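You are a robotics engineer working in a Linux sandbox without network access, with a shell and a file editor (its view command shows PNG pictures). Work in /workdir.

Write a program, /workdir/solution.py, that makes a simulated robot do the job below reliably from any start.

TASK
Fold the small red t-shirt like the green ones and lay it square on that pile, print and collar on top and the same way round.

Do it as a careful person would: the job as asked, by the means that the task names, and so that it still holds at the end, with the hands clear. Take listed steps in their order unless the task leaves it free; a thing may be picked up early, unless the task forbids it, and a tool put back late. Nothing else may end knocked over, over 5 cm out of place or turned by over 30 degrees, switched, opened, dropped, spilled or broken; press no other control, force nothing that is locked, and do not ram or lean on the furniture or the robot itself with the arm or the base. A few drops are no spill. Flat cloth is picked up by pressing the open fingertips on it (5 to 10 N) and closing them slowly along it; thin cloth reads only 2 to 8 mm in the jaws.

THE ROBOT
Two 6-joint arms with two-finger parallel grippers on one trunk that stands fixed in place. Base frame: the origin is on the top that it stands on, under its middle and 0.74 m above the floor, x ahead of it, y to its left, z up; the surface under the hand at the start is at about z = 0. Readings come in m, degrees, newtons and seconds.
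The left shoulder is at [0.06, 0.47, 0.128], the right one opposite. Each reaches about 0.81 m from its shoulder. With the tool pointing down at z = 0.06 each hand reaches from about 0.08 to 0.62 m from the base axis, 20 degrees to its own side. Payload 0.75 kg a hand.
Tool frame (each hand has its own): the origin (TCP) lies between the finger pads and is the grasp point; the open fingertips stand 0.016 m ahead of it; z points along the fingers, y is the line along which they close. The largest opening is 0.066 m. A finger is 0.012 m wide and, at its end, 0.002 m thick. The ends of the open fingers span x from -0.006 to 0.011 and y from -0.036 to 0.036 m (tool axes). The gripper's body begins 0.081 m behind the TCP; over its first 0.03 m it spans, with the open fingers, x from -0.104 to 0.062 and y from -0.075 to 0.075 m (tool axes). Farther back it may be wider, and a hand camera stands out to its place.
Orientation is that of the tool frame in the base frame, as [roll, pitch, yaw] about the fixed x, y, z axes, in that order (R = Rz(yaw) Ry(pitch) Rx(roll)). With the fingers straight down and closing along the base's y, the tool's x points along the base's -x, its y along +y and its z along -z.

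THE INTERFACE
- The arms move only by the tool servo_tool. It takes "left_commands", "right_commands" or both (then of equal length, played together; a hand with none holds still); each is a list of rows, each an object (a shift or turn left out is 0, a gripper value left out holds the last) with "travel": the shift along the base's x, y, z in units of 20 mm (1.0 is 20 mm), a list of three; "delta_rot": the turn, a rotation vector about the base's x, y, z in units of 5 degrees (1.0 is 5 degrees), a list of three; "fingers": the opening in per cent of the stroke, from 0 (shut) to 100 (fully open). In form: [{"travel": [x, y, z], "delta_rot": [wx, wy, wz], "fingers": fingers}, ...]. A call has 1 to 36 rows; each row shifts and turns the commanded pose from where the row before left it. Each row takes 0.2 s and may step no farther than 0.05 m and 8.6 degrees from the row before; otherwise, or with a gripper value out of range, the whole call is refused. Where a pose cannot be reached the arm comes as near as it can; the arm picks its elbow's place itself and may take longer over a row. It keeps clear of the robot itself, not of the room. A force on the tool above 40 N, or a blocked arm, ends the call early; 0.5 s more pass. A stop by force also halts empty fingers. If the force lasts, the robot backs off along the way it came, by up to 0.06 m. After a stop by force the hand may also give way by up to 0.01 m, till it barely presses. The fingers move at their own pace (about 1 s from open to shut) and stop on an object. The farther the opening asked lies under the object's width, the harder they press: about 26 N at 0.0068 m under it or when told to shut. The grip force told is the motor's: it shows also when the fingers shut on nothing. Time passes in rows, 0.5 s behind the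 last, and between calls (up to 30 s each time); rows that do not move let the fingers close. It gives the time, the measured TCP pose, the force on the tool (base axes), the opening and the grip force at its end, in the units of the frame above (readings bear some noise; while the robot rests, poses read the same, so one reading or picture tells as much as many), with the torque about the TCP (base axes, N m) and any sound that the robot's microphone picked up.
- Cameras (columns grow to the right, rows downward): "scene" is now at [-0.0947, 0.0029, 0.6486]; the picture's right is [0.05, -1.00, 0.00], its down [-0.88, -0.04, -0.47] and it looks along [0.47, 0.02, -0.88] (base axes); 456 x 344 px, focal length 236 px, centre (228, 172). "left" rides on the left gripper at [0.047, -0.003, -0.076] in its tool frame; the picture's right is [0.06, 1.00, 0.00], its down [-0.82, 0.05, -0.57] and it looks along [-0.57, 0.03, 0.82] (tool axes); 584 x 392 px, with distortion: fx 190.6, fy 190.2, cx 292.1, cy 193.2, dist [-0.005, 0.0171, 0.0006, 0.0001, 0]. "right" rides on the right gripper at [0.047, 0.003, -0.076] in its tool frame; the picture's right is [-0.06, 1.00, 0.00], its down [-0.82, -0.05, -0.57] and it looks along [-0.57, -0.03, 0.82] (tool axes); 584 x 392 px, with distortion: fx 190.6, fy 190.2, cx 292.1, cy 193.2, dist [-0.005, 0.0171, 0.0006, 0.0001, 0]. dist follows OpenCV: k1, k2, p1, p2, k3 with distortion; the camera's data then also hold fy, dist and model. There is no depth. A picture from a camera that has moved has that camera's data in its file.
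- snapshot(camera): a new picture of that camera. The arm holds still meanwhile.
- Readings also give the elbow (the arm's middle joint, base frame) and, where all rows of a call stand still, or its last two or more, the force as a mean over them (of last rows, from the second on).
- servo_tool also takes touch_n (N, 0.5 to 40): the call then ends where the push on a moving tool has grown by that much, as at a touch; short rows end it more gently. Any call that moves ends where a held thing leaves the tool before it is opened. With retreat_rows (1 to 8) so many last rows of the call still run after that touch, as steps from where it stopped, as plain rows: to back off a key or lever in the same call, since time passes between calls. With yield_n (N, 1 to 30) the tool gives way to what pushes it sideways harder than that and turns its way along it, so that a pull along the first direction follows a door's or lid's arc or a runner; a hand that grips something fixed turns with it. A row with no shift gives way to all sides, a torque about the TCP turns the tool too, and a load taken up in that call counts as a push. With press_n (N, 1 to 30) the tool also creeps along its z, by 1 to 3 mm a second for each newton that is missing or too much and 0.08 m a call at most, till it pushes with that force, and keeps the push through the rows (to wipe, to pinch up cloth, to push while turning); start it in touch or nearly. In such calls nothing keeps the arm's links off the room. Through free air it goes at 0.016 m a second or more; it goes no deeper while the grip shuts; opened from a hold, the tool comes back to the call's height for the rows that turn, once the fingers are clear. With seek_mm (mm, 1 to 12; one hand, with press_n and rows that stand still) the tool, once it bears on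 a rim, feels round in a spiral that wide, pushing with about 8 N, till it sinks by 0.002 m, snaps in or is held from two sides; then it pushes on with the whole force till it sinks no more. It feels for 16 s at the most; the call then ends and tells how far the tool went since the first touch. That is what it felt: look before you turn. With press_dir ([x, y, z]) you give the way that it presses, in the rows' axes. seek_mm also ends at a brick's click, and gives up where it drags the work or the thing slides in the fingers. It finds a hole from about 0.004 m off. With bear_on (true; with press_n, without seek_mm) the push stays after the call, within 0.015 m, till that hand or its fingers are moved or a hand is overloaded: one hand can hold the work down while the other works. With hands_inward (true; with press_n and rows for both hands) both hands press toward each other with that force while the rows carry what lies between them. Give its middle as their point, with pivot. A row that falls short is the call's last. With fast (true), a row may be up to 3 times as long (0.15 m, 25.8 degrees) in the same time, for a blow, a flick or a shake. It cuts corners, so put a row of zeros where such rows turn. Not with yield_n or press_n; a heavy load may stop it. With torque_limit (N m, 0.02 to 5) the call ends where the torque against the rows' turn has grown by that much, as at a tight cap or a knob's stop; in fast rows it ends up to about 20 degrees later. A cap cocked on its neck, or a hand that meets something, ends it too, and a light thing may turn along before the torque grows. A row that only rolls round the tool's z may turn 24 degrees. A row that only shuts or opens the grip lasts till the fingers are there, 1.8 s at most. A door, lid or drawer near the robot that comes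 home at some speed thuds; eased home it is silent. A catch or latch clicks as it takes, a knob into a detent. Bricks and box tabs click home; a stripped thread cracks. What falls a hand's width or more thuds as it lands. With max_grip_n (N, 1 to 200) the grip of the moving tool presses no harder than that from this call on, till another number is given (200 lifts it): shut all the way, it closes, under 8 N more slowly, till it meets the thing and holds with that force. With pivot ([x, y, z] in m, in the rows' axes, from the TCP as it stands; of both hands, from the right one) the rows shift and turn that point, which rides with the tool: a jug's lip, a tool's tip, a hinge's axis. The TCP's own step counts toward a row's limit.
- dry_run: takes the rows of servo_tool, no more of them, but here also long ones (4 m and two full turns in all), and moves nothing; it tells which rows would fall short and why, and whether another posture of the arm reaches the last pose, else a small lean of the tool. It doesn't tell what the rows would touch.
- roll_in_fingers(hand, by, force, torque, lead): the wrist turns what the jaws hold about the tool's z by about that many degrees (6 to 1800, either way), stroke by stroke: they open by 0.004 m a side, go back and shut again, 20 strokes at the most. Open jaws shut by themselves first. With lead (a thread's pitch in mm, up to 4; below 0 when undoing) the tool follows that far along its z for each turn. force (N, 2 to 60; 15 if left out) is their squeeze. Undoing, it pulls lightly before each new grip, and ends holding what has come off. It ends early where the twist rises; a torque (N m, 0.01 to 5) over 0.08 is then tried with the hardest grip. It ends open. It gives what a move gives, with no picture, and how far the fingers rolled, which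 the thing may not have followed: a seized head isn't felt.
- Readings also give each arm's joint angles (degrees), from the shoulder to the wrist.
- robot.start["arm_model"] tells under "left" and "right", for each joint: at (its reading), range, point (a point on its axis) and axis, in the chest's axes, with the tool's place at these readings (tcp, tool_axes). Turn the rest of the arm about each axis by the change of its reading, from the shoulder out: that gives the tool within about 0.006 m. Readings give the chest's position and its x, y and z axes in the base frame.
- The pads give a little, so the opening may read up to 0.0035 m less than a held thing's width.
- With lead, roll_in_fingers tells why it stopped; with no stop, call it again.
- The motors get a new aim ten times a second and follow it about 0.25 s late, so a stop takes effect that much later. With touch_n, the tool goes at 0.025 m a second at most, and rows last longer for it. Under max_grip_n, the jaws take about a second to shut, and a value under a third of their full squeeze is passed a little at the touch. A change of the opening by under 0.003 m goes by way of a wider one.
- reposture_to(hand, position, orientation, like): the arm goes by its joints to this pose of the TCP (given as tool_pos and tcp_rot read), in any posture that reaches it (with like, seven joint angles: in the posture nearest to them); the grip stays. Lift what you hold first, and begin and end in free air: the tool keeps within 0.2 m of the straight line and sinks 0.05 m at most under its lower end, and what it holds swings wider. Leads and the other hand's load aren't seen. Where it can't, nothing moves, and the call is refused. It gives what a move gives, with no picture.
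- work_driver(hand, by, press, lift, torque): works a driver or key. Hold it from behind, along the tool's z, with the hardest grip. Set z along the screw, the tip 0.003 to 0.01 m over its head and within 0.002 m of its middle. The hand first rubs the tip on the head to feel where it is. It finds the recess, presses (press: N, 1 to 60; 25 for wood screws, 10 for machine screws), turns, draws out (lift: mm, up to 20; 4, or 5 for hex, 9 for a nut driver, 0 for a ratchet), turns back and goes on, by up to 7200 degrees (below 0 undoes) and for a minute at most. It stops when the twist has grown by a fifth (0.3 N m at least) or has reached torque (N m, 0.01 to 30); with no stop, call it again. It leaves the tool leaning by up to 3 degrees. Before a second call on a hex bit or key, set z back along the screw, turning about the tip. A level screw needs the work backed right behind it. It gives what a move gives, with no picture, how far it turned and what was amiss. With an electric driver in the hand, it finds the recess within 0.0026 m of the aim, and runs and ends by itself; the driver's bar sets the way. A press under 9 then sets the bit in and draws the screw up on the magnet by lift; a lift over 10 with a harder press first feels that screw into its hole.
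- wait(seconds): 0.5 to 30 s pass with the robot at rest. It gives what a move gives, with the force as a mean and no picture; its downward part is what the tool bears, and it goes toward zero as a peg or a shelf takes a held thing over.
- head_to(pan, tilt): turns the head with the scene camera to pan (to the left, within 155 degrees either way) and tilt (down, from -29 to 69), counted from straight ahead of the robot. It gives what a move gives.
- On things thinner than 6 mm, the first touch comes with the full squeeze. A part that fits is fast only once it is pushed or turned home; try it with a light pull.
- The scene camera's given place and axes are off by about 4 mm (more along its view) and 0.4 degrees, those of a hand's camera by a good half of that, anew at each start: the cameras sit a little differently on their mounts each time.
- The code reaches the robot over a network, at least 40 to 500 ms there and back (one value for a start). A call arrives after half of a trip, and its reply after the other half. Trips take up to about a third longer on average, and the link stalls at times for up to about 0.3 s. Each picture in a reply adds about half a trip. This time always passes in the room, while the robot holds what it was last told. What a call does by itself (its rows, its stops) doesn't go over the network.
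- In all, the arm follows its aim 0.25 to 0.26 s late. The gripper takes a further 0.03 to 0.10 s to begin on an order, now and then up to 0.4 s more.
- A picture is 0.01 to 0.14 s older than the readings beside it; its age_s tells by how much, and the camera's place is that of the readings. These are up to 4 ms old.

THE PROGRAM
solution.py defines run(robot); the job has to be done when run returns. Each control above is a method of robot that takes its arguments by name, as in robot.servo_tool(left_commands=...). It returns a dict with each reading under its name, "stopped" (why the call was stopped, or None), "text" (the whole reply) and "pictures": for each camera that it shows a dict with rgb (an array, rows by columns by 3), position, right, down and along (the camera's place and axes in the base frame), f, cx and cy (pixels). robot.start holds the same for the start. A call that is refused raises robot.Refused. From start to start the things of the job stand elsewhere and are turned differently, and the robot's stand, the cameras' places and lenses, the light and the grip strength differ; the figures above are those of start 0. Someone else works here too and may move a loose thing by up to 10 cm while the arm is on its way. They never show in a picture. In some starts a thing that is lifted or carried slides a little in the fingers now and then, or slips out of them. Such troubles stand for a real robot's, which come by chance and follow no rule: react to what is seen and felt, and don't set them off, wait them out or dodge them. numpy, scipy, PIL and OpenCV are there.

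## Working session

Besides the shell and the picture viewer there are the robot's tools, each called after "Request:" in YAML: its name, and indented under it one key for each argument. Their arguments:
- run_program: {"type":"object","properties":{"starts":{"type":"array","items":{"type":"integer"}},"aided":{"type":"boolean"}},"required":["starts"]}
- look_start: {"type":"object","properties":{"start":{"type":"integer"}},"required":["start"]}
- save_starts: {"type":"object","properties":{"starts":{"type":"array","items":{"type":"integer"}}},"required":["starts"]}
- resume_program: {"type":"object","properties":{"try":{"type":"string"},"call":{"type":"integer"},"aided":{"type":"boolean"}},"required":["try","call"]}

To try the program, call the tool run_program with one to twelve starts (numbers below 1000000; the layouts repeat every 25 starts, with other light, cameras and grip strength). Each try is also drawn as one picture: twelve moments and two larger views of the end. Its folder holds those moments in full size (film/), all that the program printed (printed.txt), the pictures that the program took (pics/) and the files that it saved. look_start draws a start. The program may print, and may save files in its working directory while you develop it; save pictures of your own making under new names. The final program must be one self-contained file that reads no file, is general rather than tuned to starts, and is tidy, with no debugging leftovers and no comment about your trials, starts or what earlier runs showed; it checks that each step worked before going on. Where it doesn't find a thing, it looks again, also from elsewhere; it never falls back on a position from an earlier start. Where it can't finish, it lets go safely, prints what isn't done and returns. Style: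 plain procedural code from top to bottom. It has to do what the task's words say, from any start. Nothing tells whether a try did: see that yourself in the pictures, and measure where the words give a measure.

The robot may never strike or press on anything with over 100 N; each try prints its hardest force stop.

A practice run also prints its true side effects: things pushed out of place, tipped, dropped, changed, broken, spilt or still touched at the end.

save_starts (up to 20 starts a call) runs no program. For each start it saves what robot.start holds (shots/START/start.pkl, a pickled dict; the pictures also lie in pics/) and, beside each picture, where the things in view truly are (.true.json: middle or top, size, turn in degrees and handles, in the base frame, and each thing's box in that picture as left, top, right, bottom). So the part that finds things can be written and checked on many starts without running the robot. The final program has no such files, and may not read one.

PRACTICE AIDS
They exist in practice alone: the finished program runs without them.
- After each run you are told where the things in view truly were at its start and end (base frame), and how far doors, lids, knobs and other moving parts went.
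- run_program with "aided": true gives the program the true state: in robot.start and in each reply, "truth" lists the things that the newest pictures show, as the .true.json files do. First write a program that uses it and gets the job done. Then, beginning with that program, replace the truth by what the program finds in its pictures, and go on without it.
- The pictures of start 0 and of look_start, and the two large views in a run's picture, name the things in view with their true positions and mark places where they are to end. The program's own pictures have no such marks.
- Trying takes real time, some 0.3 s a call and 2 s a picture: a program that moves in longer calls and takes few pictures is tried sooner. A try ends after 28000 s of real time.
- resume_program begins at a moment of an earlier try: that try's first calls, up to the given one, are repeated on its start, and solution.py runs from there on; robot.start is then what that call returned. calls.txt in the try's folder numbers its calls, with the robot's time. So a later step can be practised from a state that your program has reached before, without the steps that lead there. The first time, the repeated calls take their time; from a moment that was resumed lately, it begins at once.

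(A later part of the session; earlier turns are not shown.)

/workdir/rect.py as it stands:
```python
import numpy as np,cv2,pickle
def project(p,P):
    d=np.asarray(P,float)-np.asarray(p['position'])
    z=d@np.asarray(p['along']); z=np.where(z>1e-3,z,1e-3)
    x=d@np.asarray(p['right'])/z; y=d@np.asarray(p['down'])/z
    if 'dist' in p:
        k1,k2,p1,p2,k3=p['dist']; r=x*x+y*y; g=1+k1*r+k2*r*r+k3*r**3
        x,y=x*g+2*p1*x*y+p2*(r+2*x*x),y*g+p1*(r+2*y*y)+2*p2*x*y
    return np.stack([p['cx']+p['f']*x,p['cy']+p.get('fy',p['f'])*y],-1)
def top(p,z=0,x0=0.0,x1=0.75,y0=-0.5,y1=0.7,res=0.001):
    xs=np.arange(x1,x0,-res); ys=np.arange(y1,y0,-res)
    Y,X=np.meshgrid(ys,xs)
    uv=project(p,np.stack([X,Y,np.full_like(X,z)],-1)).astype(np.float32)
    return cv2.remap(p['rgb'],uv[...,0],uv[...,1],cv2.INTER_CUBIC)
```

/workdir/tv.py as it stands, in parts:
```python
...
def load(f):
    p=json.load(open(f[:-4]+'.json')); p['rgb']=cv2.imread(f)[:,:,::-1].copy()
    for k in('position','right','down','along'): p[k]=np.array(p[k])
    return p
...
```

```bash
cd /workdir && cat dev/fold.py
```

```text
# ---------------------------------------------------------------- handling the cloth

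def bearing(vector):
    return np.arctan2(vector[1], vector[0])


def angle_between(first, second):
    return np.arctan2(np.cross(first, second)[2], first @ second)


def yawed(angle):
    return Rotation.from_rotvec(angle * UP)


def outward_of(hand, point):
    return unit(at_height(point - shoulder(hand), 0))


def steps(count):
    return np.linspace(0, 1, count + 1)[1:]


def travel(robot, goals, widths):
    """Take the hands through free air to poses over the cloth."""
    paths = {}
    for hand, (tip, turn) in goals.items():
        paths[hand] = route(hand, state[hand], (at_height(tip, max(tip[2], 0.13)), turn), widths[hand])
        paths[hand].append((tip, within_reach(hand, tip, turn), None))
    if not move(robot, paths):
        raise RuntimeError("the way to the shirt is blocked")


def softness(hand):
    """How far the hand gives way upward for each newton: the farther out, the softer the arm."""
    return np.sum(at_height(state[hand][0] - shoulder(hand), 0) ** 2) / 330


def bear_down(robot, hands, force):
    """Command the hands lower till each presses with about this force."""
    for _ in range(12):
        missing = {hand: force - state["reading"][hand + "_contact_force"][2] for hand in hands}
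        lower = {hand: [(state[hand][0] - np.clip(missing[hand] * softness(hand), 0.001, 0.005) * UP, state[hand][1], None)]
                 for hand in hands if missing[hand] > 0.25 * force}
        if not lower:
            return
        move(robot, lower)


def press(robot, goals, force):
    """Set the fingertips down on the cloth and press."""
    paths = {}
    for hand, (tip, turn) in goals.items():
        lowest = np.abs(turn.as_matrix()[2, :2]) @ (0.008, opening(hand) / 2 + 0.002)
        paths[hand] = [(tip + (lowest + gap) * UP, turn, None) for gap in (0.02, 0.002)]
    move(robot, paths, step=0.015)
    bear_down(robot, goals, force)


def slide(robot, spots, pivot, shift, width=0.008, force=6):
    """Slide and turn the shirt, with fingertips pressed on it at the given spots."""
    count = 2 + int((np.linalg.norm(shift[:2]) + 0.22 * abs(shift[2])) / 0.025)
    between = np.mean(list(spots.values()), axis=0)
    paths = {}
    for hand, spot in spots.items():
        facing = bearing(outward_of(hand, pivot + at_height(shift, 0) / 2)) - shift[2] / 2
        paths[hand] = []
        for t in np.linspace(0, 1, count + 1):
            point = shifted(spot + 0.025 * min(1, 3 * t) * (spot - between), pivot, t * shift)
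            turn = pointing_down(heading(facing + t * shift[2]))
            paths[hand].append((point, within_reach(hand, point + 0.02 * outward_of(hand, point), turn)))
    travel(robot, {hand: (path[0][0] + 0.035 * UP, path[0][1]) for hand, path in paths.items()}, dict.fromkeys(spots, width))
    press(robot, {hand: path[0] for hand, path in paths.items()}, force)
    for hand, path in paths.items():
        paths[hand] = [(at_height(point, state[hand][0][2]), turn, None) for point, turn in path[1:]]
    move(robot, paths, press_n=force - 1, press_dir=[0, 0, -1])
    log("SLID")
    move(robot, {hand: [(state[hand][0] + 0.06 * UP, state[hand][1], None)] for hand in spots}, step=0.025)


def room_around(picture):
    """A map of distances to whatever is neither bare table nor the red shirt."""
    r, g, b = cv2.split(cv2.GaussianBlur(picture["rgb"].astype(np.float32), (0, 0), 0.8))
    free = from_above(picture, np.minimum(r - 1.15 * b, r - g), 0)
    free = cv2.morphologyEx(free, cv2.MORPH_CLOSE, np.ones((9, 9)))
    return {"distance": CELL * cv2.distanceTransform(free, cv2.DIST_L2, 5)}


def sideways_shift(shirt):
    """The slide that lays the spread shirt across the table where there is room, so that each arm has one end."""
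    room = room_around(state["scene"])
    best = None
    for side in (1, -1):
        for offset in np.arange(0.0, 0.125, 0.01):
            shift = at_height(np.array([0.34, side * offset, 0]) - shirt["middle"], angle_between(shirt["along"], heading(side * 1.62)))
            gap = min(distance_to(room, shifted(shirt["outline"], shirt["middle"], part)).min()
                      for part in (0.4 * shift, 0.7 * shift, shift, shift - [0.075, 0, 0]))
            cost = -10 * min(gap, 0.03) + 0.3 * np.linalg.norm(shift[:2]) + 0.05 * abs(shift[2]) + abs(offset - 0.05)
            if best is None or cost < best[0]:
                best = (cost, side, shift, gap)
    log("sideways", best[1], best[2].round(3), round(best[3], 3))
    return best[1:3]


def facing_at(hand, point, out):
    """Of the two ways to close the fingers along `out`, the one that suits the wrist."""
    return np.cross(UP, out) * np.sign(np.cross(UP, out) @ outward_of(hand, point + 0.15 * out))


def pinch(robot, patch, grips, depth, spread, tilt):
    """Pinch up the shirt's edge at each hand's place. Gives the hands' errors, or None if it did not work."""
    goals, widths, errors = {}, {}, {}
    for hand, (edge, out) in grips.items():
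        facing = facing_at(hand, edge, out)
        rim = [(edge_along(patch, edge - 0.06 * out + aside * facing, out) - edge) @ out for aside in (-0.007, 0, 0.006)]
        widths[hand] = min(0.06, 2 * (np.ptp(rim) + depth + 0.007))
        tip = edge + (max(rim) + 0.007 - widths[hand] / 2) * out
        turn = leaned(leaned(pointing_down(facing), facing, spread), -out, tilt[0])
        goals[hand] = (tip, within_reach(hand, tip, turn, facing))
    travel(robot, {hand: (tip - 0.07 * turn.apply(UP), turn) for hand, (tip, turn) in goals.items()}, widths)
    for hand, (tip, turn) in goals.items():
        found = hand_error(robot, hand, patch, grips[hand][0])
        if found is None:
            return None
        errors[hand] = at_height(found[0], 0)
        goals[hand] = (tip - errors[hand], within_reach(hand, tip - errors[hand], found[1].inv() * turn, facing_at(hand, *grips[hand])))
    press(robot, goals, P["force"])
    for hand in grips: take_picture(robot, hand)
    tilts = {hand: state[hand][1] for hand in grips}
    for _ in range(3):
        closed = min(1 - opening(hand) / widths[hand] for hand in grips)
        if move(robot, {hand: [(state[hand][0] - 0.002 * t * UP, leaned(tilts[hand], out, (tilt[0] - tilt[1]) * min(1, 1.6 * t)), (1 - t) * widths[hand])
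                               for t in steps(8) if t >= closed] for hand, (_, out) in grips.items()}, rest=2):
            break
        bear_down(robot, grips, P["force"])
    for hand in grips: take_picture(robot, hand)
    for hand in grips:
        errors[hand][2] = 0.001 - measured(hand)[0][2]
    log("PINCH", [round(opening(hand) * 1000, 1) for hand in grips], "of", [int(widths[hand] * 1000) for hand in grips])
    if min(opening(hand) for hand in grips) < 0.0016:
        move(robot, {hand: [(state[hand][0] + rise * UP, state[hand][1], part * widths[hand]) for rise, part in ((0.004, 0.3), (0.008, 0.7), (0.02, 1), (0.05, 1))] for hand in grips})
        return None
    return errors


def let_go(robot, hands, width=0.03):
    """Open about the lower finger, then draw the fingers out along themselves."""
    paths = {}
    for hand in hands:
        tip, turn = state[hand]
        raised = tip + abs(turn.apply([0, 1, 0])[2]) * width / 2 * UP
        paths[hand] = [(tip + t * (raised - tip), turn, t * width) for t in (0.4, 0.8, 1, 1)]
        for back in (0.015, 0.035, 0.06):
            point = raised - back * turn.apply(UP)
            paths[hand].append((point, within_reach(hand, point, turn), None))
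    move(robot, paths)


def holding(hands):
    return min(opening(hand) for hand in hands) > 0.001


def fold_over(robot, patch, grips, crease, out, depth, height, spread, tilt, arc, lay, ahead=None):
    """Pinch an edge, carry it in an arc over the crease, set it down and let go."""
    errors = pinch(robot, patch, grips, depth, spread, tilt)
    if errors is None:
        return False
    shift = track(take_picture(robot, "scene"), patch, crease, out, at_height(0.005 * out, 0))
    crease, out = shifted(crease, crease, shift), yawed(shift[2]).apply(out)
    paths = {}
    for hand in grips:
        tip, turn = measured(hand)[0] + errors[hand], state[hand][1]
        radius = (tip - crease) @ out
        log("radius", round(radius, 3))
        foot = at_height(tip - radius * out, 0) - errors[hand]
        drift = at_height(ahead[hand] - errors[hand], 0) if ahead else np.zeros(3)
        facing = facing_at(hand, tip, out)
        mirror = 2 * angle_between(yawed(shift[2]).apply(grips[hand][1]), out)
        excess = np.degrees(np.arcsin(turn.apply(UP) @ facing)) - spread - 4
        paths[hand] = []
        for t in steps(14):
            point = foot - t * drift + radius * np.cos(t * np.pi) * out + np.hypot(height * min(1, 2 * t), arc * radius * np.sin(t * np.pi)) * UP
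            paths[hand].append((point, within_reach(hand, point, leaned(leaned(yawed(t * mirror) * turn, facing, -t * excess), out, t * lay)), None))
    if ahead:
        held = move(robot, {hand: path[:10] for hand, path in paths.items()})
        for hand in grips: hand_error(robot, hand, patch, paths[hand][-1][0])
        take_picture(robot, "scene")
        held = held and move(robot, {hand: path[10:] for hand, path in paths.items()})
        for hand in grips: hand_error(robot, hand, patch, paths[hand][-1][0])
    else:
        held = move(robot, paths)
    log("HELD", held, [round(opening(hand) * 1000, 1) for hand in grips])
    take_picture(robot, "scene")
    if not held:
        done = min(np.argmin([np.linalg.norm(goal[0] - state[hand][0]) for goal in path]) for hand, path in paths.items())
        move(robot, {hand: path[done:] if done > 8 else path[done::-1] for hand, path in paths.items()})
    let_go(robot, grips)
    return held


def follow(robot, shirt, out):
    """Look again, and bring the shirt's axes up to date from the side that lies opposite `out`."""
    patch = find_shirt(robot, 0.003)
    guess = sum(((patch["outline"] @ axis).min() - (shirt["outline"] @ axis).min()) * axis for axis in (out, shirt["along"]))
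    pivot = shirt["hem"] + shirt["length"] / 2 * shirt["along"] + 0.07 * out
    shift = track(state["scene"], shirt, pivot, out, guess)
    return {**shirt, **patch, "hem": shifted(shirt["hem"], pivot, shift),
            "along": yawed(shift[2]).apply(shirt["along"]), "across": yawed(shift[2]).apply(shirt["across"])}


def lay_sideways(robot):
    """Turn the spread shirt so that one hand has its collar end and the other its hem."""
    for _ in range(5):
        shirt = spread_shirt(find_shirt(robot, 0.002))
        side, shift = sideways_shift(shirt)
        if abs(shift[0]) < 0.025 and abs(shift[1]) < 0.04 and abs(shift[2]) < 0.14:
            brief("flat", shirt)
            return shirt
        along, out = shirt["along"], side * shirt["across"]
        spots = {HAND[side]: shirt["hem"] + 0.35 * along + 0.125 * out, HAND[-side]: shirt["hem"] + 0.045 * along - 0.125 * out}
        slide(robot, spots, shirt["middle"], shift)
    raise RuntimeError("the shirt does not slide into place")


def fold_side(robot, shirt, side, width, place):
    """Fold one side in, with one hand at the cuff and the other at the hem's corner."""
    collar_side = 1 if shirt["along"][1] > 0 else -1
    biases = [0, 3, -2, 5, 1]
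    for _ in range(9):
        hem, along, out = shirt["hem"], shirt["along"], side * shirt["across"]
        middle = hem + shirt["length"] / 2 * along
        sleeve = shirt["outline"][(shirt["outline"] - middle) @ along > 0] - hem
        cuff = np.mean(sleeve[sleeve @ out > (sleeve @ out).max() - 0.006] @ along)
        edges = {HAND[collar_side]: edge_along(shirt, hem + (cuff - P["cuff"]) * along, out),
                 HAND[-collar_side]: edge_along(shirt, hem + 0.025 * along, out)}
        log("SIDE", [int(1000 * (edge - hem) @ out) for edge in edges.values()], middle.round(3), round(np.degrees(bearing(along)), 1))
        grips = {hand: (edge, out) for hand, edge in edges.items() if (edge - hem) @ out > width / 2 + 0.025}
        if not grips:
            return shirt
        if np.linalg.norm((place - middle) * [1, 0.5, 0]) > 0.03:
            spots = {HAND[end * collar_side]: middle + (0.16 * end - 0.015) * along for end in (1, -1)}
            slide(robot, spots, middle, place - middle)
        elif biases:
            fold_over(robot, shirt, grips, middle + width / 2 * out, out, 0.012, 0.016, 0, np.add(P["tilt"], biases.pop(0)), 0.7, 38)
        shirt = follow(robot, shirt, out)
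    raise RuntimeError("a side of the shirt could not be folded in")


def fold_end(robot, along, length):
    """Turn the collar toward the robot, and fold it over onto the hem."""
    biases = [0, 3, -3, 5, 1]
    for _ in range(9):
        patch = find_shirt(robot, 0.005)
        strip = rectangle(patch, along)
        brief("strip", strip)
        middle, along = strip["middle"], strip["along"]
        if strip["length"] < 1.3 * length:
            return
        shift = at_height(np.array([0.36, 0.0, 0]) - middle, angle_between(along, heading(np.pi)))
        if abs(shift[0]) > 0.025 or abs(shift[1]) > 0.035 or abs(shift[2]) > 0.14:
            collar_side = 1 if along[1] > 0 else -1
            slide(robot, {HAND[end * collar_side]: middle + end * (strip["length"] / 2 - 0.04) * along for end in (1, -1)}, middle, shift)
            along = heading(np.pi)
        elif biases:
            grips = {hand: (edge_along(patch, middle - P["v"] * side * strip["across"], along), yawed(-side * P["yaw"]).apply(along)) for hand, side in SIDE.items()}
            crease = middle + (strip["length"] / 2 - length - 0.027) * along
            goals, ahead = {}, {}
            for hand, (edge, _) in grips.items():
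                tip = edge - (2 * (edge - crease) @ along - 0.04) * along
                facing = facing_at(hand, tip, along)
                turn = within_reach(hand, tip, leaned(pointing_down(facing), facing, 26))
                goals[hand] = (tip - 0.07 * turn.apply(UP), turn)
            travel(robot, goals, dict.fromkeys(SIDE, 0.05))
            for hand in SIDE:
                found = hand_error(robot, hand, patch, goals[hand][0])
                ahead[hand] = found[0] if found else np.zeros(3)
            fold_over(robot, patch, grips, crease, along, P["depth"], 0.026, 22, np.add(P["endtilt"], biases.pop(0)), 0.45, 15, ahead)
    raise RuntimeError("the shirt could not be folded in half")


def snap(robot):
    take_picture(robot, "scene"); take_picture(robot, "left")


def find_pack(robot, roughly, base=0):
    pack = search(robot, "the red shirt", lambda picture: footprint(picture, redness(picture["rgb"]), base + 0.004, base + 0.016))
    return dict(pack, **rectangle(pack, roughly))


def find_pile(robot):
    return search(robot, "the green pile", lambda picture: green_pile(picture, 0.042))


def corner_of(box, pack):
    return (pack["width"] * box["across"] - pack["length"] * box["along"]) / 2


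def tow(robot, pack, pile):
    out, ahead = unit(corner_of(pack, pack)), unit(corner_of(pile, pack))
    errors = pinch(robot, pack, {"left": (edge_along(pack, pack["middle"], out), out)}, P["packdepth"], 0, (12, 4))
    if errors is None:
        return False
    tip, turn = measured("left")[0], state["left"][1]
    held = yawed(angle_between(out, ahead)).apply(at_height(tip + errors["left"] - pack["middle"], 0))
    log("held", held @ pile["along"], held @ pile["across"], errors)
    final = yawed(angle_between(out, ahead) + P["steer"]) * pointing_down(unit(at_height(turn.apply([-1, 0, 0]), 0)))
    end = at_height(pile["middle"] + held - errors["left"], 0)
    ahead = yawed(P["steer"]).apply(ahead)
    entry = end - 0.27 * ahead
    def go(path):
        move(robot, {"left": [(p, within_reach("left", p, r), None) for p, r in path]}); snap(robot)
    go([(tip + t * (entry - tip) + min(1, 2 * t) * P["high"] * UP, final) for t in steps(6)])
    path = [(at_height(entry + t * (end - entry), P["high"] + t * (0.055 - P["high"])), leaned(final, -ahead, P["lean"] * t)) for t in steps(15)]
    go(path[:7]); go(path[7:11]); go(path[11:13]); go(path[13:])
    let_go(robot, ["left"], 0.035)
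    return True


def run(robot):
    state["reading"] = robot.start
    state["shoulder"] = {hand: np.add(robot.start["chest position"], robot.start["arm_model"][hand]["point"][1])
                         for hand in SIDE}
    for hand in SIDE:
        state[hand] = measured(hand)
    variant(robot)
    park(robot)
    if robot.start["clock"] < 1: fold(robot)
    finish(robot)


def fold(robot):
    pile = find_pile(robot)
    brief("pile", pile)
    shirt = lay_sideways(robot)
    near = -1 if shirt["across"][0] > 0 else 1
    aside = (shirt["hem"] + shirt["length"] / 2 * shirt["along"])[1]
    shirt = fold_side(robot, shirt, near, pile["width"] + 0.004, np.array([0.34, aside, 0]))
    shirt = fold_side(robot, shirt, -near, pile["width"] + 0.004, np.array([0.27, aside, 0]))
    fold_end(robot, shirt["along"], pile["length"])


def finish(robot):
    along = heading(0)
    for attempt in range(5):
        pile = find_pile(robot)
        pack = find_pack(robot, along)
        brief("pack", pack); brief("pile", pile)
        along = pile["along"]
        place = pile["middle"] + 0.235 * along - 0.215 * pile["across"]
        place -= max(0, place[0] - 0.60) * np.array([1, 0.5, 0])
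        shift = at_height(place - pack["middle"], angle_between(pack["along"], along))
        if np.linalg.norm(shift[:2]) > 0.025 or abs(shift[2]) > 0.12:
            slide(robot, {"left": pack["middle"] + 0.006 * UP}, pack["middle"], shift, 0.066, 8)
        elif tow(robot, pack, pile):
            break
    pack = find_pack(robot, pile["along"], 0.042)
    brief("end", pack)
    inspect(robot, pack)
    if P["nudge"]:
        shift = at_height(pile["middle"] - pack["middle"], angle_between(pack["along"], along))
        log("nudge", shift)
        slide(robot, {"left": pack["middle"] + 0.052 * UP}, pack["middle"], shift + at_height(0.006 * unit(shift[:2]), 0), 0.066, P["nudge"])
        brief("end", find_pack(robot, pile["along"], 0.042))
```

```bash
cd /workdir && cat dev/var.py dev/dbg.py; cat rv.py zv.py gv.py; cat ef.py ev.py
```

```text
P={}
def variant(robot):
    k=int(os.getcwd().split('start')[-1])%25
    P.update(force=8,tilt=(7,2.5),cuff=[0.002,0.008][k%2],v=0.067,packdepth=0.012)
    P.update([dict(yaw=0,depth=0.016),dict(yaw=0.35,depth=0.016)][k%2])
    P.update(endtilt=[(9,4),(12,4)][k//2%2],high=[0.065,0.075,0.10][k%3],lean=[20,5][k//3%2],steer=[0,0.08][k//6%2],nudge=[4,0,0,3][k%4])
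    log('variant',k,P)
def brief(n,d):
    log(n.upper(),d['middle'][:2].round(3),'ang %.1f'%np.degrees(bearing(d['along'])),{k:round(float(v),3) for k,v in d.items() if np.ndim(v)==0 and k not in('height','top')})
def inspect(robot,pack):
    c=pack['middle']; f=pack['along']
    tip=at_height(c,pack['height']+0.12)+0.13*f
    goal=(tip,within_reach('left',tip,leaned(pointing_down(f),f,15)))
    move(robot,{'left':route('left',state['left'],goal,0.066)}); take_picture(robot,'left')
    park(robot)


# ---- development only
import os, time, pickle
_log=open('log.txt','w'); _t0=time.time(); _n=[0]; _rec=[]
def log(*a):
    print(*a,file=_log,flush=True)
class _Spy:
    def __init__(s,r): s._r=r; s.start=r.start; s.Refused=r.Refused
    def __getattr__(s,n):
        f=getattr(s._r,n)
        def g(**k):
            r=f(**k); _n[0]+=1
            ex=[l for l in r['text'].split('\n') if not l.startswith(('left','right','chest','head','clock','taken','stops so'))]
            m='#%d %s t=%s real=%d'%(_n[0],n,r.get('clock'),time.time()-_t0)
            if n=='snapshot':
                m+=' '+k['camera']; _rec.append((_n[0],k['camera'],r['pictures'][k['camera']],{a:b for a,b in state['reading'].items() if a!='pictures'},r.get('truth')))
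            for h in SIDE:
                if h+'_commands' in k or k.get('hand')==h:
                    R=Rotation.from_euler('xyz',r[h+'_tcp_rot'],degrees=True); tip=np.array(r[h+'_tool_pos'])+TIP*R.apply(UP)
                    m+=' | %s n=%d tip %s lag %s F %s w %.1f'%(h[0],len(k.get(h+'_commands',[])),np.round(tip*1000).astype(int),np.round((tip-state[h][0])*1000).astype(int),r[h+'_contact_force'],r[h+'_width']*1000)
            log(m,*ex)
            return r
        return g
_run=run
def run(robot):
    log(os.getcwd())
    try: _run(_Spy(robot))
    except Exception:
        import traceback; log(traceback.format_exc()); print(traceback.format_exc()[-300:])
    finally: pickle.dump(_rec,open('rec.pkl','wb'))
# rv.py cols run start:call,call ... [box=x0,x1,y0,y1,z]; 'p' = parked scene pictures, 'h' = hand pictures
import sys,pickle,cv2,numpy as np
from rect import *
n=int(sys.argv[1]); run=sys.argv[2]; box=[0.05,0.68,-0.32,0.38,0.004]; ims=[]; W=1600//n; crop=None
for a in sys.argv[3:]:
    if a.startswith('box='): box=[float(x) for x in a[4:].split(',')]; continue
    if a.startswith('crop='): crop=[int(x) for x in a[5:].split(',')]; continue
    if a.startswith('run='): run=a[4:]; continue
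    s,cs=a.split(':'); R=pickle.load(open(f'runs/{run}_start{s}/rec.pkl','rb'))
    sel=[]
    for c in cs.split(','):
        if c[0]=='p': 
            q=[r for r in R if r[1]=='scene' and r[3]['left_tool_pos'][2]>0.27 and r[3]['right_tool_pos'][2]>0.27]
            sel+=q if c=='p' else [q[int(c[1:])]] if -len(q)<=int(c[1:])<len(q) else [None]
        elif c[0]=='-': sel.append(R[int(c)])
        else: sel+=[r for r in R if r[0]==int(c)]
    for r in sel:
        H=int(W*(box[1]-box[0])/(box[3]-box[2]))
        if r is None: ims.append(np.zeros((H,W,3),np.uint8)); continue
        if r[1]=='scene' and crop: i=r[2]['rgb'][crop[2]:crop[3],crop[0]:crop[1]]
        elif r[1]=='scene': i=top(r[2],box[4],*box[:4],res=(box[3]-box[2])/W)
        else: 
            w=min(292,int(196*W/H)); i=r[2]['rgb'][:,292-w:292+w]
        i=cv2.resize(np.clip(i[:,:,::-1]*1.25,0,255).astype(np.uint8),(W,H),interpolation=cv2.INTER_CUBIC)
        cv2.putText(i,f's{s} #{r[0]} {r[1]}',(5,16),0,0.5,(0,255,255),1); ims.append(i)
while len(ims)%n: ims.append(ims[0]*0)
cv2.imwrite('/workdir/pics/m.png',np.vstack([np.hstack(ims[i:i+n]) for i in range(0,len(ims),n)]))
# zoom on fingertips: zv.py cols run start:calls
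import sys,pickle,cv2,numpy as np
n=int(sys.argv[1]); run=sys.argv[2]; ims=[]; W=1600//n
for a in sys.argv[3:]:
    if a.startswith('run='): run=a[4:]; continue
    s,cs=a.split(':'); R=pickle.load(open(f'runs/{run}_start{s}/rec.pkl','rb'))
    for c in cs.split(','):
        for r in R:
            if r[0]==int(c):
                i=cv2.resize(r[2]['rgb'][85:235,192:392,::-1],(W,W*3//4),interpolation=cv2.INTER_CUBIC)
                i=(255*(i/255)**0.75).astype(np.uint8)
                cv2.putText(i,f's{s} #{r[0]} {r[1]}',(5,16),0,0.5,(255,0,0),1); ims.append(i)
while len(ims)%n: ims.append(ims[0]*0)
cv2.imwrite('/workdir/pics/m.png',np.vstack([np.hstack(ims[i:i+n]) for i in range(0,len(ims),n)]))
# gv.py cols RUN start:call ... : scene rectified in the true frame of the top green shirt, with its true box
import sys,pickle,cv2,numpy as np
from rect import *
n=int(sys.argv[1]); run=sys.argv[2]; ims=[]; W=1600//n; S=0.34
for a in sys.argv[3:]:
    if a.startswith('run='): run=a[4:]; continue
    s,cs=a.split(':'); R=[r for r in pickle.load(open(f'runs/{run}_start{s}/rec.pkl','rb')) if r[1]=='scene']
    g=[t for r in R for t in r[4] if 'green' in t['name'] and t['centre'][2]>0.025][0]
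    y=np.radians(g['yaw']+90); ga=np.array([np.cos(y),np.sin(y),0]); gc=np.array([-ga[1],ga[0],0])
    for c in cs.split(','):
        r=R[int(c)] if int(c)<=0 else [r for r in R if r[0]==int(c)][0]
        z=0.04 if c=='0' else 0.062
        t=np.linspace(S/2,-S/2,W); P=np.array([*g['centre'][:2],z])+t[:,None,None]*ga+t[None,:,None]*gc
        uv=project(r[2],P).astype(np.float32); i=np.clip(cv2.remap(r[2]['rgb'],uv,None,cv2.INTER_CUBIC)[:,:,::-1]*1.25,0,255).astype(np.uint8)
        k=W/S; cv2.rectangle(i,(int(W/2-.0945*k),int(W/2-.1145*k)),(int(W/2+.0945*k),int(W/2+.1145*k)),(255,255,0),1)
        cv2.putText(i,f's{s} #{r[0]}',(5,16),0,0.5,(0,255,255),1); ims.append(i)
while len(ims)%n: ims.append(ims[0]*0)
cv2.imwrite('/workdir/pics/m.png',np.vstack([np.hstack(ims[i:i+n]) for i in range(0,len(ims),n)]))
import sys,re,glob,pickle,numpy as np
from ev import shape
for d in sorted(glob.glob(f'runs/{sys.argv[1]}_start*'),key=lambda s:int(s.split('start')[-1])):
    L=open(d+'/log.txt').read().split('\n'); R={r[0]:r for r in pickle.load(open(d+'/rec.pkl','rb'))}
    ii=[i for i,l in enumerate(L) if l.startswith('STRIP')]
    B=L[ii[-2]-1:ii[-1]]
    print(d[-7:],B[1][:60],[l[7:] for l in B if l.startswith('radius')],[l[26:52] for l in B if l.startswith('track')])
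    for h in ('left','right'):
        E=[[float(v) for v in re.findall(r'-?\d+\.?\d*',l)] for l in B if l.startswith('hand_error '+h)]
        print('   ',h[0],' | '.join('%3.0f %3.0f %3.0f (%.2f)'%(e[0]+e[8],e[1]+e[9],e[2],e[6]) for e in E),'lag',[re.findall(r'lag (\[[^]]*\])',l)[h=='right'] for l in B if re.search(r'n=(10|4) .*n=(10|4) ',l)][-3:])
    print('    calls',[int(l.split()[0][1:]) for l in B if 'snapshot' in l][-7:],shape(R[int(B[-1].split()[0][1:])][4]))
# ev.py RUN [all]: true shape of the pack (mm) through a run
import sys,glob,pickle,numpy as np
def shape(T,g=None):
    r=[t for t in T if 'red' in t['name']]
    if not r or r[0]['lies_open']>0.4: return None
    r=r[0]; C=np.array(r['corners'])[:,:2]; n=np.array(r['neck'][:2]); m=C.mean(0)
    a=(n-m)/np.linalg.norm(n-m); c=np.array([-a[1],a[0]])
    Q=[C[np.argmax((C-m)@(u*a+v*c))] for u,v in((-1,1),(-1,-1),(1,-1),(1,1))]  # NL NR FR FL
    a=Q[2]+Q[3]-Q[0]-Q[1]; L=np.linalg.norm(a)/2; a/=2*L; c=np.array([-a[1],a[0]])
    H=np.array(r['own_corners'])[:2,:2]; near=(Q[0]+Q[1])/2
    s='ang %5.1f L %3.0f W %3.0f/%3.0f skew %3.0f neck %3.0f,%3.0f hem %3.0f,%3.0f top %2.0f z %2.0f'%(np.degrees(np.arctan2(a[1],a[0])),*(1e3*np.array([L,(Q[0]-Q[1])@c,(Q[3]-Q[2])@c,(Q[0]-Q[1])@a,(n-near)@a,(n-m)@c,(H.mean(0)-near)@a,(H.mean(0)-n)@c,r['top_z'],r['centre'][2]])))
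    if g and r['centre'][2]>0.04:
        y=np.radians(g['yaw']+90); ga=np.array([np.cos(y),np.sin(y)]); gc=np.array([-ga[1],ga[0]]); o=np.array(g['centre'][:2])
        s+=' | dang %4.1f near %3.0f %3.0f left %3.0f %3.0f right %3.0f %3.0f neck %3.0f,%3.0f'%(np.degrees(np.arctan2(a@gc,a@ga)),*(1e3*np.array([(Q[0]-o)@ga+.1145,(Q[1]-o)@ga+.1145,(Q[0]-o)@gc-.0945,(Q[3]-o)@gc-.0945,(Q[1]-o)@gc+.0945,(Q[2]-o)@gc+.0945,(n-o)@ga-.1145,(n-o)@gc])))
    return s
if __name__=='__main__':
  for d in sorted(glob.glob(f'runs/{sys.argv[1]}_start*'),key=lambda s:int(s.split('start')[-1])):
    R=pickle.load(open(d+'/rec.pkl','rb')); g=g0=None; out=[]
    for r in R:
        if r[1]!='scene' or not r[4]: continue
        G=[t for t in r[4] if 'green' in t['name'] and t['centre'][2]>0.025]
        if G: g=G[0]; g0=g0 or g
        s=shape(r[4],g)
        if s and r[3]['left_tool_pos'][2]>0.27 and not (out and out[-1][1][:50]==s[:50]): out.append((r[0],s))
    for n,s in (out if len(sys.argv)>2 else out[:1]+out[1:][-1:]): print('s%-2s #%-3d'%(d.split('start')[-1],n),s)
    if g and np.abs(np.subtract(g['centre'],g0['centre'])).max()>0.002: print('   GREEN MOVED',np.subtract(g['centre'],g0['centre']).round(3),g['yaw']-g0['yaw'])
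```

```bash
cd /workdir && python3 ef.py 013; python3 ev.py 013; python3 -c "
import pickle
R=pickle.load(open('runs/013_start11/rec.pkl','rb'))
import json
print(json.dumps(R[-1][4],default=str))"
```

```text
_start0 STRIP [ 0.361 -0.008] ang 177.8 {'length': 0.457, 'width': 0 ['0.193', '0.196'] [' ] [-0.012  0.    -0.001] ']
    l  -1   7  21 (0.57) |  -1  -5  14 (0.87) |  20  24  24 (0.42) | -12 -11  17 (0.43) lag ['[2 1 1]', '[ -3   5 -12]', '[ -6   1 -10]']
    r   4  -1 -11 (1.00) |   7  -4   5 (0.94) |  12 -22  15 (0.68) |   2 -10  38 (0.54) lag ['[-1  1  3]', '[-4 -2 -9]', '[-3  0 -7]']
    calls [87, 88, 89, 91, 92, 93, 98] ang  -2.8 L 205 W 165/187 skew   2 neck 183, 10 hem 205,-10 top 43 z 12
_start1 STRIP [0.36  0.008] ang -177.8 {'length': 0.449, 'width': 0. ['0.212', '0.205'] [' ] [-0.009 -0.004 -0.002] ']
    l   9   6  -4 (0.87) |   2   1   4 (0.93) |  12  31  17 (0.33) |  -2   6  15 (0.34) lag ['[-7  2  2]', '[ 0 -2 -1]']
    r   4  -4 -11 (1.00) |   3   6  -6 (1.00) |   3 -14  12 (0.42) | -18  -0  30 (0.26) lag ['[-3 -3  6]', '[ 0  4 -3]']
    calls [85, 86, 87, 89, 90, 91, 96] ang   5.2 L 195 W 188/187 skew -11 neck 203, 18 hem 188, -7 top 37 z 12
_start2 STRIP [ 0.353 -0.001] ang -178.7 {'length': 0.447, 'width':  ['0.21', '0.192'] [' ] [-0.005  0.001 -0.004] ']
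    l   3   9  12 (0.47) |   1   1  14 (0.83) |   2  15   5 (0.40) | -23 -16  29 (0.38) lag ['[-1  2 -2]', '[-6 -1 -9]']
    r   1  -3  -7 (1.00) |   4   2  -1 (1.00) |   1 -12   8 (0.48) |  -5  -6  15 (0.55) lag ['[ 0 -2 -2]', '[ -8  -3 -11]']
    calls [98, 99, 100, 102, 103, 104, 109] ang  -0.7 L 202 W 185/190 skew  -6 neck 196, 18 hem 199,-13 top 32 z 11
_start3 STRIP [0.359 0.002] ang 178.9 {'length': 0.45, 'width': 0.17 ['0.199', '0.211'] [' ] [-0.01  -0.002  0.015] ']
    l   8   1   4 (1.00) |   0 -11   2 (1.00) |  15  16  33 (0.35) | -27 -10  47 (0.38) lag ['[ 0  3 -2]', '[ -5   1 -10]']
    r   4   1   3 (1.00) |  -3   6   4 (1.00) |  29 -12  57 (0.65) |  -1  28  40 (0.22) lag ['[ 0 -3 -1]', '[ -6  -2 -10]']
    calls [95, 96, 97, 99, 100, 101, 106] ang   4.3 L 192 W 177/183 skew  -5 neck 193,  0 hem 190,  2 top 34 z 13
_start4 STRIP [0.368 0.007] ang 174.1 {'length': 0.457, 'width': 0.1 ['0.181', '0.196'] [' ] [-0.018  0.004  0.058] ']
    l   2   9  22 (0.53) |   9   1   1 (0.91) |  23  22  63 (0.91) |  -1   0 -24 (0.21) lag ['[5 0 3]', '[ -3   2 -10]', '[ -4   0 -10]']
    r   3  -0   1 (0.96) |   6  -2  -5 (0.99) |  18 -21   5 (0.42) |  -3   0  20 (0.40) lag ['[ 3 -1  1]', '[-3 -6 -9]', '[ -5  -3 -11]']
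    calls [86, 87, 88, 90, 91, 92, 97] ang  -5.9 L 193 W 189/196 skew  -9 neck 203, 22 hem 195,-19 top 48 z 13
_start5 STRIP [0.363 0.017] ang -179.4 {'length': 0.442, 'width': 0. ['0.197', '0.196'] [' ] [-0.009  0.001  0.003] ']
    l  -5   5   8 (0.73) |  -2  -5   5 (0.93) |  15  -0  43 (0.75) | -23  -3   8 (0.31) lag ['[1 0 1]', '[ -1   2 -11]', '[ -7   1 -10]']
    r  -4  -1  -6 (1.00) |  -6  23   5 (1.00) |   2  -4  -0 (0.42) |  -8  16 -14 (0.92) lag ['[0 0 1]', '[-1 -4 -7]', '[-5 -3 -9]']
    calls [84, 85, 86, 88, 89, 90, 95] ang  -1.8 L 207 W 174/179 skew   3 neck 190, -5 hem 206, -1 top 37 z 13
_start6 STRIP [0.374 0.003] ang 177.8 {'length': 0.45, 'width': 0.17 ['0.187', '0.196'] [' ] [-0.012  0.003  0.025] ']
    l   3   3   0 (0.88) |   5  -2  10 (0.96) |  17  11  57 (0.76) |  -1  -9   2 (0.69) lag ['[ 1  2 -1]', '[ -2   2 -10]', '[ -4   0 -10]']
    r   3  -2  -4 (1.00) |  10  11   3 (0.89) |  14 -16  41 (0.80) | -18  -9  14 (0.47) lag ['[ 1 -4 -1]', '[ -3  -6 -11]', '[ -4  -2 -11]']
    calls [86, 87, 88, 90, 91, 92, 97] ang  -1.8 L 210 W 185/188 skew -10 neck 185, 20 hem 206,-22 top 38 z 13
_start7 STRIP [ 0.364 -0.004] ang 178.0 {'length': 0.454, 'width': 0 ['0.198', '0.201'] [' ] [-0.008 -0.002  0.004] ']
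    l   6  11  11 (0.74) |   5  -7   6 (0.94) |   9  25   7 (0.53) | -16   2   6 (0.37) lag ['[-1  0 -1]', '[ -1   5 -13]', '[-1  2 -8]']
    r   2  -5 -11 (1.00) |  -1   4  -7 (1.00) |  19 -17  48 (0.74) | -15   2   7 (0.44) lag ['[1 1 2]', '[ -2  -1 -11]', '[ -5   1 -11]']
    calls [86, 87, 88, 90, 91, 92, 97] ang  -1.1 L 205 W 183/185 skew  -6 neck 175, 10 hem 202, -6 top 37 z 13
_start8 STRIP [0.348 0.016] ang -177.2 {'length': 0.446, 'width': 0. ['0.194', '0.201'] [' ] [-0.018  0.004  0.025] ']
    l   1   6  -0 (0.90) |   9  11  -1 (0.84) | -18  12  30 (0.65) |  -2  13  16 (0.66) lag ['[4 0 3]', '[-4  2 -9]']
    r  -1  -6  -9 (0.99) |   3  14  10 (0.94) |   4 -17   4 (0.50) |   4  13 -16 (0.83) lag ['[0 0 1]', '[-6  0 -9]']
    calls [85, 86, 87, 89, 90, 91, 96] ang  -0.0 L 193 W 189/203 skew  -5 neck 194,  8 hem 189, -5 top 50 z 14
_start9 STRIP [0.356 0.01 ] ang -178.1 {'length': 0.45, 'width': 0.1 ['0.195', '0.191'] [' ] [-0.017  0.001 -0.022] ']
    l   3   3  -3 (0.91) |   3  -2  -6 (1.00) |  11  29   9 (0.37) |  -2  -6   8 (0.10) lag ['[-1  1 -1]', '[ -4   3 -10]', '[-5 -1 -6]']
    r  -0  -1   3 (0.76) |   4  13   2 (1.00) |   8  -6 -15 (0.31) |  -1 -40  30 (0.56) lag ['[-1 -1  0]', '[-4 -4 -8]', '[-4  0 -6]']
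    calls [84, 85, 86, 88, 89, 90, 95] ang   0.8 L 204 W 181/177 skew  -1 neck 169, -2 hem 200,  5 top 36 z 13
start10 STRIP [ 0.363 -0.003] ang -175.4 {'length': 0.445, 'width':  ['0.212', '0.198'] [' ] [-0.    -0.     0.006] ']
    l   4  -2  12 (0.91) |   3   7   9 (0.87) |  25  16  55 (0.60) |   2 -19 -44 (0.66) lag ['[ 1  4 -5]', '[-5  0 -9]']
    r   6  -0   1 (1.00) |   8  -8  -4 (0.94) |   6 -16  -6 (0.39) |  -2 -12   3 (0.57) lag ['[-2 -2 -2]', '[ -8  -1 -10]']
    calls [107, 108, 109, 111, 112, 113, 118] ang   2.3 L 196 W 178/184 skew   2 neck 189, 14 hem 193,-17 top 37 z 13
start11 STRIP [0.363 0.009] ang -177.4 {'length': 0.448, 'width': 0. ['0.209', '0.198'] [' ] [-0.004 -0.    -0.02 ] ']
    l   9   1   2 (0.91) |   7   5   2 (0.91) |   4  19   5 (0.34) |  -4   6  13 (0.25) lag ['[-2  4 -4]', '[ -8   1 -11]']
    r   8   1   3 (1.00) |   5  10  -2 (1.00) |  10  -9  36 (0.55) |  -7 -19  12 (0.56) lag ['[-1 -4 -4]', '[ -5   0 -12]']
    calls [105, 106, 107, 109, 110, 111, 116] ang   5.8 L 202 W 187/187 skew  -2 neck 193, 12 hem 197,-11 top 37 z 11
s0  #98  ang  -2.8 L 205 W 165/187 skew   2 neck 183, 10 hem 205,-10 top 43 z 12
s0  #149 ang -24.6 L 207 W 158/180 skew -15 neck 182, 29 hem 207,-27 top 82 z 50 | dang -3.6 near  39  44 left -54 -56 right -24 -47 neck  -4,-21
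   GREEN MOVED [-0.021  0.048  0.   ] -3.0
s1  #96  ang   5.2 L 195 W 188/187 skew -11 neck 203, 18 hem 188, -7 top 37 z 12
s1  #138 ang -14.1 L 189 W 186/212 skew   1 neck 207, 14 hem 195,-14 top 72 z 52 | dang -5.1 near   1 -17 left   4   0 right   8 -22 neck -30,  1
s2  #109 ang  -0.7 L 202 W 185/190 skew  -6 neck 196, 18 hem 199,-13 top 32 z 11
s2  #152 ang  -8.3 L 209 W 178/189 skew  -9 neck 190, 30 hem 206,-28 top 74 z 52 | dang -11.3 near   2 -24 left   1 -36 right  14 -32 neck -47, -1
s3  #106 ang   4.3 L 192 W 177/183 skew  -5 neck 193,  0 hem 190,  2 top 34 z 13
s3  #158 ang   5.3 L 184 W 172/203 skew  -4 neck 193, 15 hem 193,-19 top 80 z 52 | dang -6.7 near   7  -9 left  -4 -10 right  13 -24 neck -36, -3
s4  #97  ang  -5.9 L 193 W 189/196 skew  -9 neck 203, 22 hem 195,-19 top 48 z 13
s4  #152 ang -16.5 L 191 W 184/184 skew -16 neck 194, 37 hem 191,-32 top 79 z 52 | dang -3.5 near  16  21 left -11 -24 right  -7 -18 neck -15, 16
   GREEN MOVED [-0.007  0.01   0.   ] -1.0
s5  #95  ang  -1.8 L 207 W 174/179 skew   3 neck 190, -5 hem 206, -1 top 37 z 13
s5  #133 ang   2.5 L 215 W 167/174 skew   0 neck 189,  8 hem 210,-14 top 74 z 53 | dang -8.5 near  11 -14 left  -4 -32 right  20 -16 neck -42,-12
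s6  #97  ang  -1.8 L 210 W 185/188 skew -10 neck 185, 20 hem 206,-22 top 38 z 13
s6  #135 ang -10.9 L 215 W 175/168 skew -13 neck 185, 25 hem 211,-30 top 74 z 51 | dang -5.9 near  12   7 left -22 -48 right  -8 -26 neck -33, -9
   GREEN MOVED [-0.009  0.01   0.   ] -1.0
s7  #97  ang  -1.1 L 205 W 183/185 skew  -6 neck 175, 10 hem 202, -6 top 37 z 13
s7  #154 ang   1.5 L 215 W 177/192 skew -10 neck 176, 24 hem 211,-20 top 74 z 53 | dang -1.5 near   4   9 left -11  -9 right   1 -12 neck -46, 14
s8  #96  ang  -0.0 L 193 W 189/203 skew  -5 neck 194,  8 hem 189, -5 top 50 z 14
s8  #171 ang -41.1 L 198 W 181/203 skew  -8 neck 191,  7 hem 193, -5 top 54 z 13
   GREEN MOVED [-0.073  0.121 -0.002] 40.0
s9  #95  ang   0.8 L 204 W 181/177 skew  -1 neck 169, -2 hem 200,  5 top 36 z 13
s9  #133 ang  -4.4 L 209 W 174/172 skew   4 neck 177,  4 hem 202, -7 top 73 z 52 | dang -2.4 near  32  21 left -25 -35 right -10 -17 neck -26,-21
   GREEN MOVED [-0.025  0.021  0.   ] 0.0
s10 #118 ang   2.3 L 196 W 178/184 skew   2 neck 189, 14 hem 193,-17 top 37 z 13
s10 #157 ang   5.2 L 198 W 172/193 skew   1 neck 193, 20 hem 200,-23 top 76 z 52 | dang -1.8 near  14   9 left -23 -18 right  -5 -22 neck -24, -0
   GREEN MOVED [-0.01   0.007  0.   ] -1.0
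s11 #116 ang   5.8 L 202 W 187/187 skew  -2 neck 193, 12 hem 197,-11 top 37 z 11
s11 #177 ang -30.4 L 209 W 182/185 skew  -4 neck 193, 20 hem 202,-18 top 74 z 52 | dang -2.4 near  17  13 left  -6 -13 right   1  -9 neck -21,  9
   GREEN MOVED [0.    0.004 0.   ] 0.0
[{"name": "small red t-shirt", "centre": [0.368, 0.419, 0.052], "corners": [[0.242, 0.385, 0.054], [0.422, 0.278, 0.048], [0.511, 0.44, 0.043], [0.331, 0.544, 0.064]], "top_z": 0.074, "own_corners": [[0.477, 0.386, 0.058], [0.446, 0.341, 0.05], [0.398, 0.44, 0.049], [0.36, 0.368, 0.056]], "lies_open": 0.29, "neck": [0.463, 0.384, 0.053]}, {"name": "folded green t-shirt", "centre": [0.376, 0.42, 0.031], "size": [0.189, 0.229, 0.021], "yaw": -118.0, "tilt": 0, "foot_top_z": [0.021, 0.042]}, {"name": "folded green t-shirt", "centre": [0.385, 0.421, 0.01], "size": [0.189, 0.229, 0.021], "yaw": -121.0, "tilt": 0, "foot_top_z": [-0.002, 0.022]}, {"name": "blue work shorts", "centre": [0.325, -0.528, 0.027], "corners": [[0.174, -0.526, 0.021], [0.344, -0.684, 0.014], [0.486, -0.423, 0.006], [0.393, -0.375, 0.002]], "top_z": 0.086, "own_corners": [[0.363, -0.485, 0.002], [0.236, -0.49, 0.001], [0.295, -0.488, 0.013], [0.325, -0.439, 0.001]], "lies_open": 0.24, "neck": [0.184, -0.504, 0.034]}, {"name": "brown sample box right back ear", "centre": [0.352, 0.679, 0.002], "handles": [[0.373, 0.683, 0.002]], "moves": "turns", "axis": [0.0, -1.0, 0.0], "pivot": [0.324, 0.678, 0.002], "now": 0.0, "shut_open": [90.0, 0.0]}, {"name": "brown sample box right lid wing", "centre": [0.449, 0.689, 0.002], "handles": [[0.46, 0.675, 0.002]], "moves": "turns", "axis": [-1.0, 0.0, 0.0], "pivot": [0.446, 0.708, 0.002], "now": 0.0, "shut_open": [90.0, 0.0]}, {"name": "brown sample box right side", "centre": [0.253, 0.679, 0.002], "moves":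 "turns", "axis": [-1.0, 0.0, 0.0], "pivot": [0.253, 0.704, 0.002], "now": 0.0, "shut_open": [90.0, 0.0]}]
```

View /workdir/start0/pics/000_scene.png

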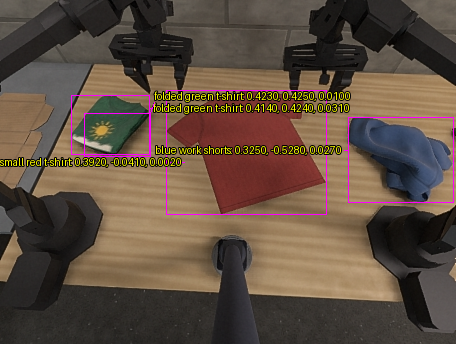

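```bash
cd /workdir && grep -n "snapshot\|PINCH\|STRIP" runs/013_start6/log.txt | tail -42 | head -22 | cut -c1-100; python3 rv.py 4 013 crop=130,390,60,300 box=0.1,0.65,-0.3,0.3,0.004 6:87,90,92,97 7:87,90,92,97 9:85,88,90,95
```

```text
91:#61 snapshot t=None real=553 scene
92:STRIP [0.283 0.046] ang 90.5 {'length': 0.439, 'width': 0.177}
102:#70 snapshot t=None real=643 scene
103:STRIP [0.374 0.003] ang 177.8 {'length': 0.45, 'width': 0.175}
105:#72 snapshot t=None real=647 left
107:#73 snapshot t=None real=649 right
110:#75 snapshot t=None real=654 left
112:#76 snapshot t=None real=655 right
116:#79 snapshot t=None real=672 left
117:#80 snapshot t=None real=677 right
119:#82 snapshot t=None real=723 left
120:#83 snapshot t=None real=728 right
121:PINCH [2.0, 2.4] of [60, 60]
122:#84 snapshot t=None real=733 scene
127:#86 snapshot t=None real=781 left
129:#87 snapshot t=None real=787 right
131:#88 snapshot t=None real=793 scene
133:#90 snapshot t=None real=827 left
135:#91 snapshot t=None real=835 right
138:#92 snapshot t=None real=844 scene
143:#97 snapshot t=None real=1069 scene
144:STRIP [0.503 0.009] ang 180.0 {'length': 0.216, 'width': 0.19}
```

```bash
cd /workdir && python3 rv.py 4 013 crop=150,390,40,280 box=0.1,0.65,-0.275,0.275,0.004 6:84,88,92,97 7:84,88,92,97 9:82,86,90,95
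```

```text
(no output)
```

View /workdir/pics/m.png

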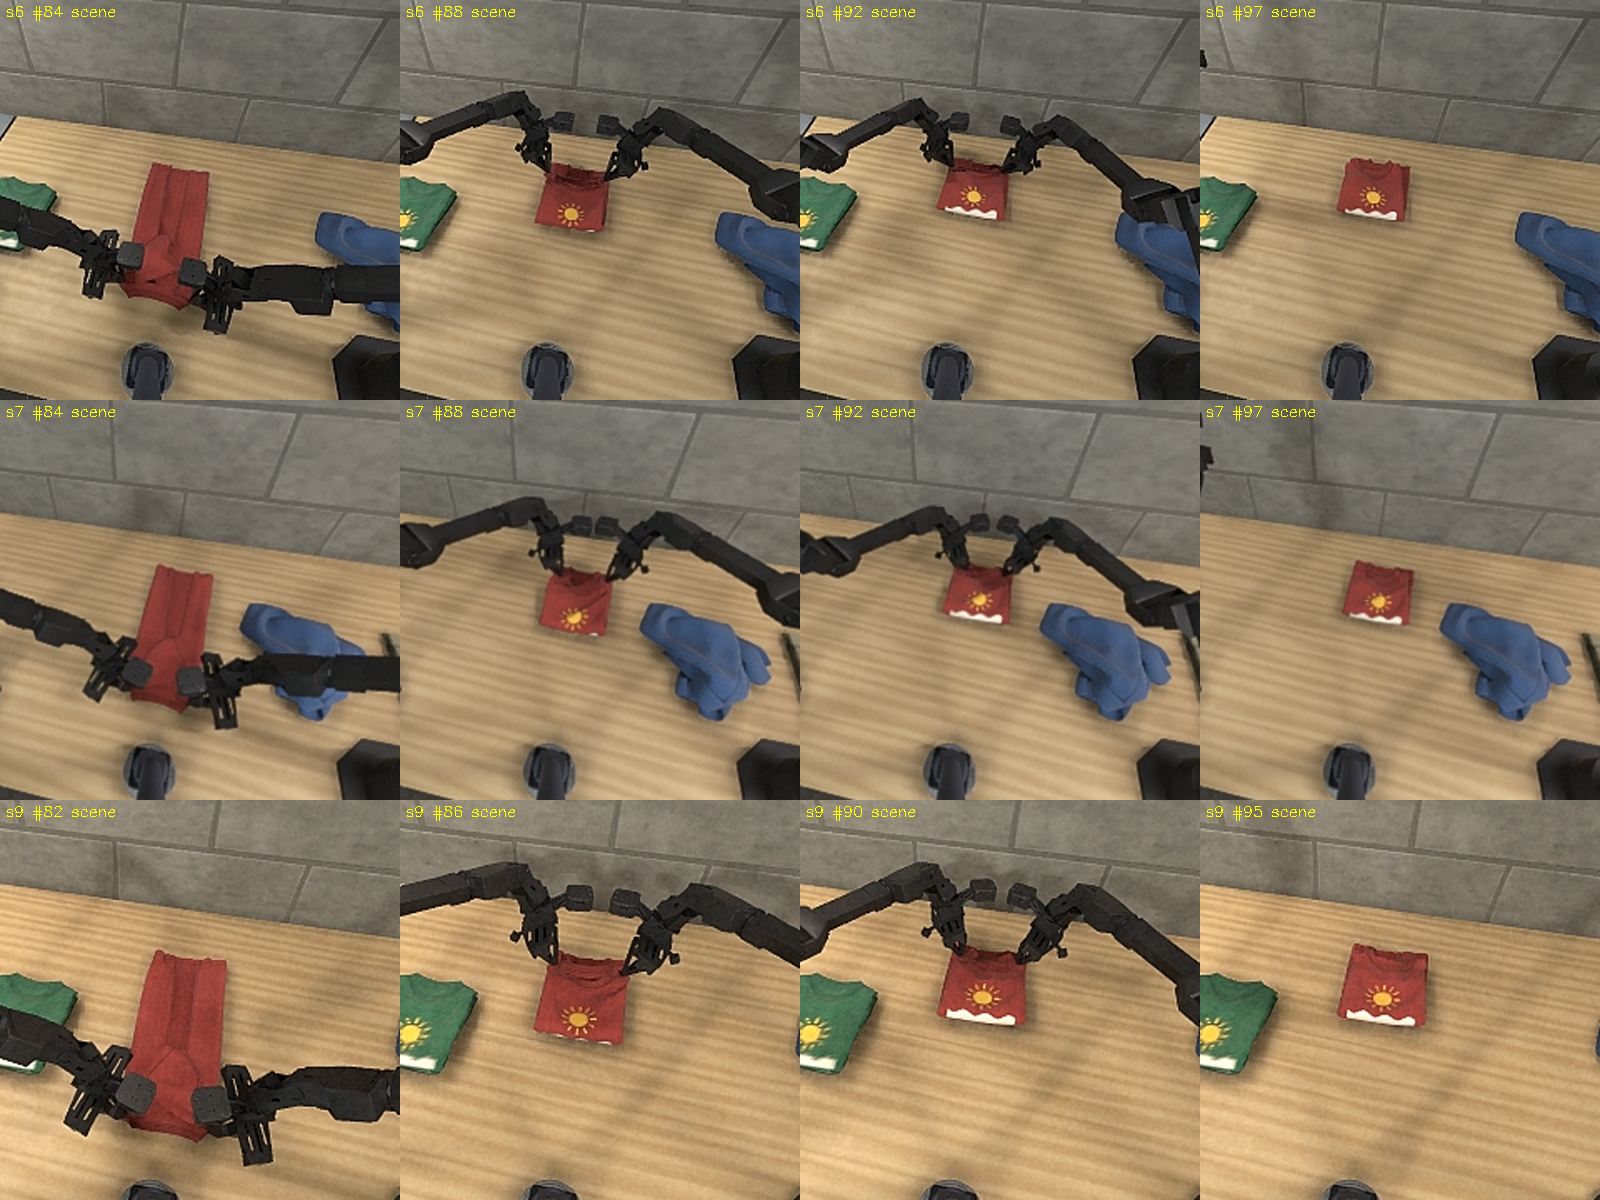

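```bash
cd /workdir && python3 rv.py 4 013 box=0.36,0.66,-0.15,0.17,0.02 6:92,97 7:92,97 9:90,95 4:92,97 2:104,109 11:111,116
```

```text
(no output)
```

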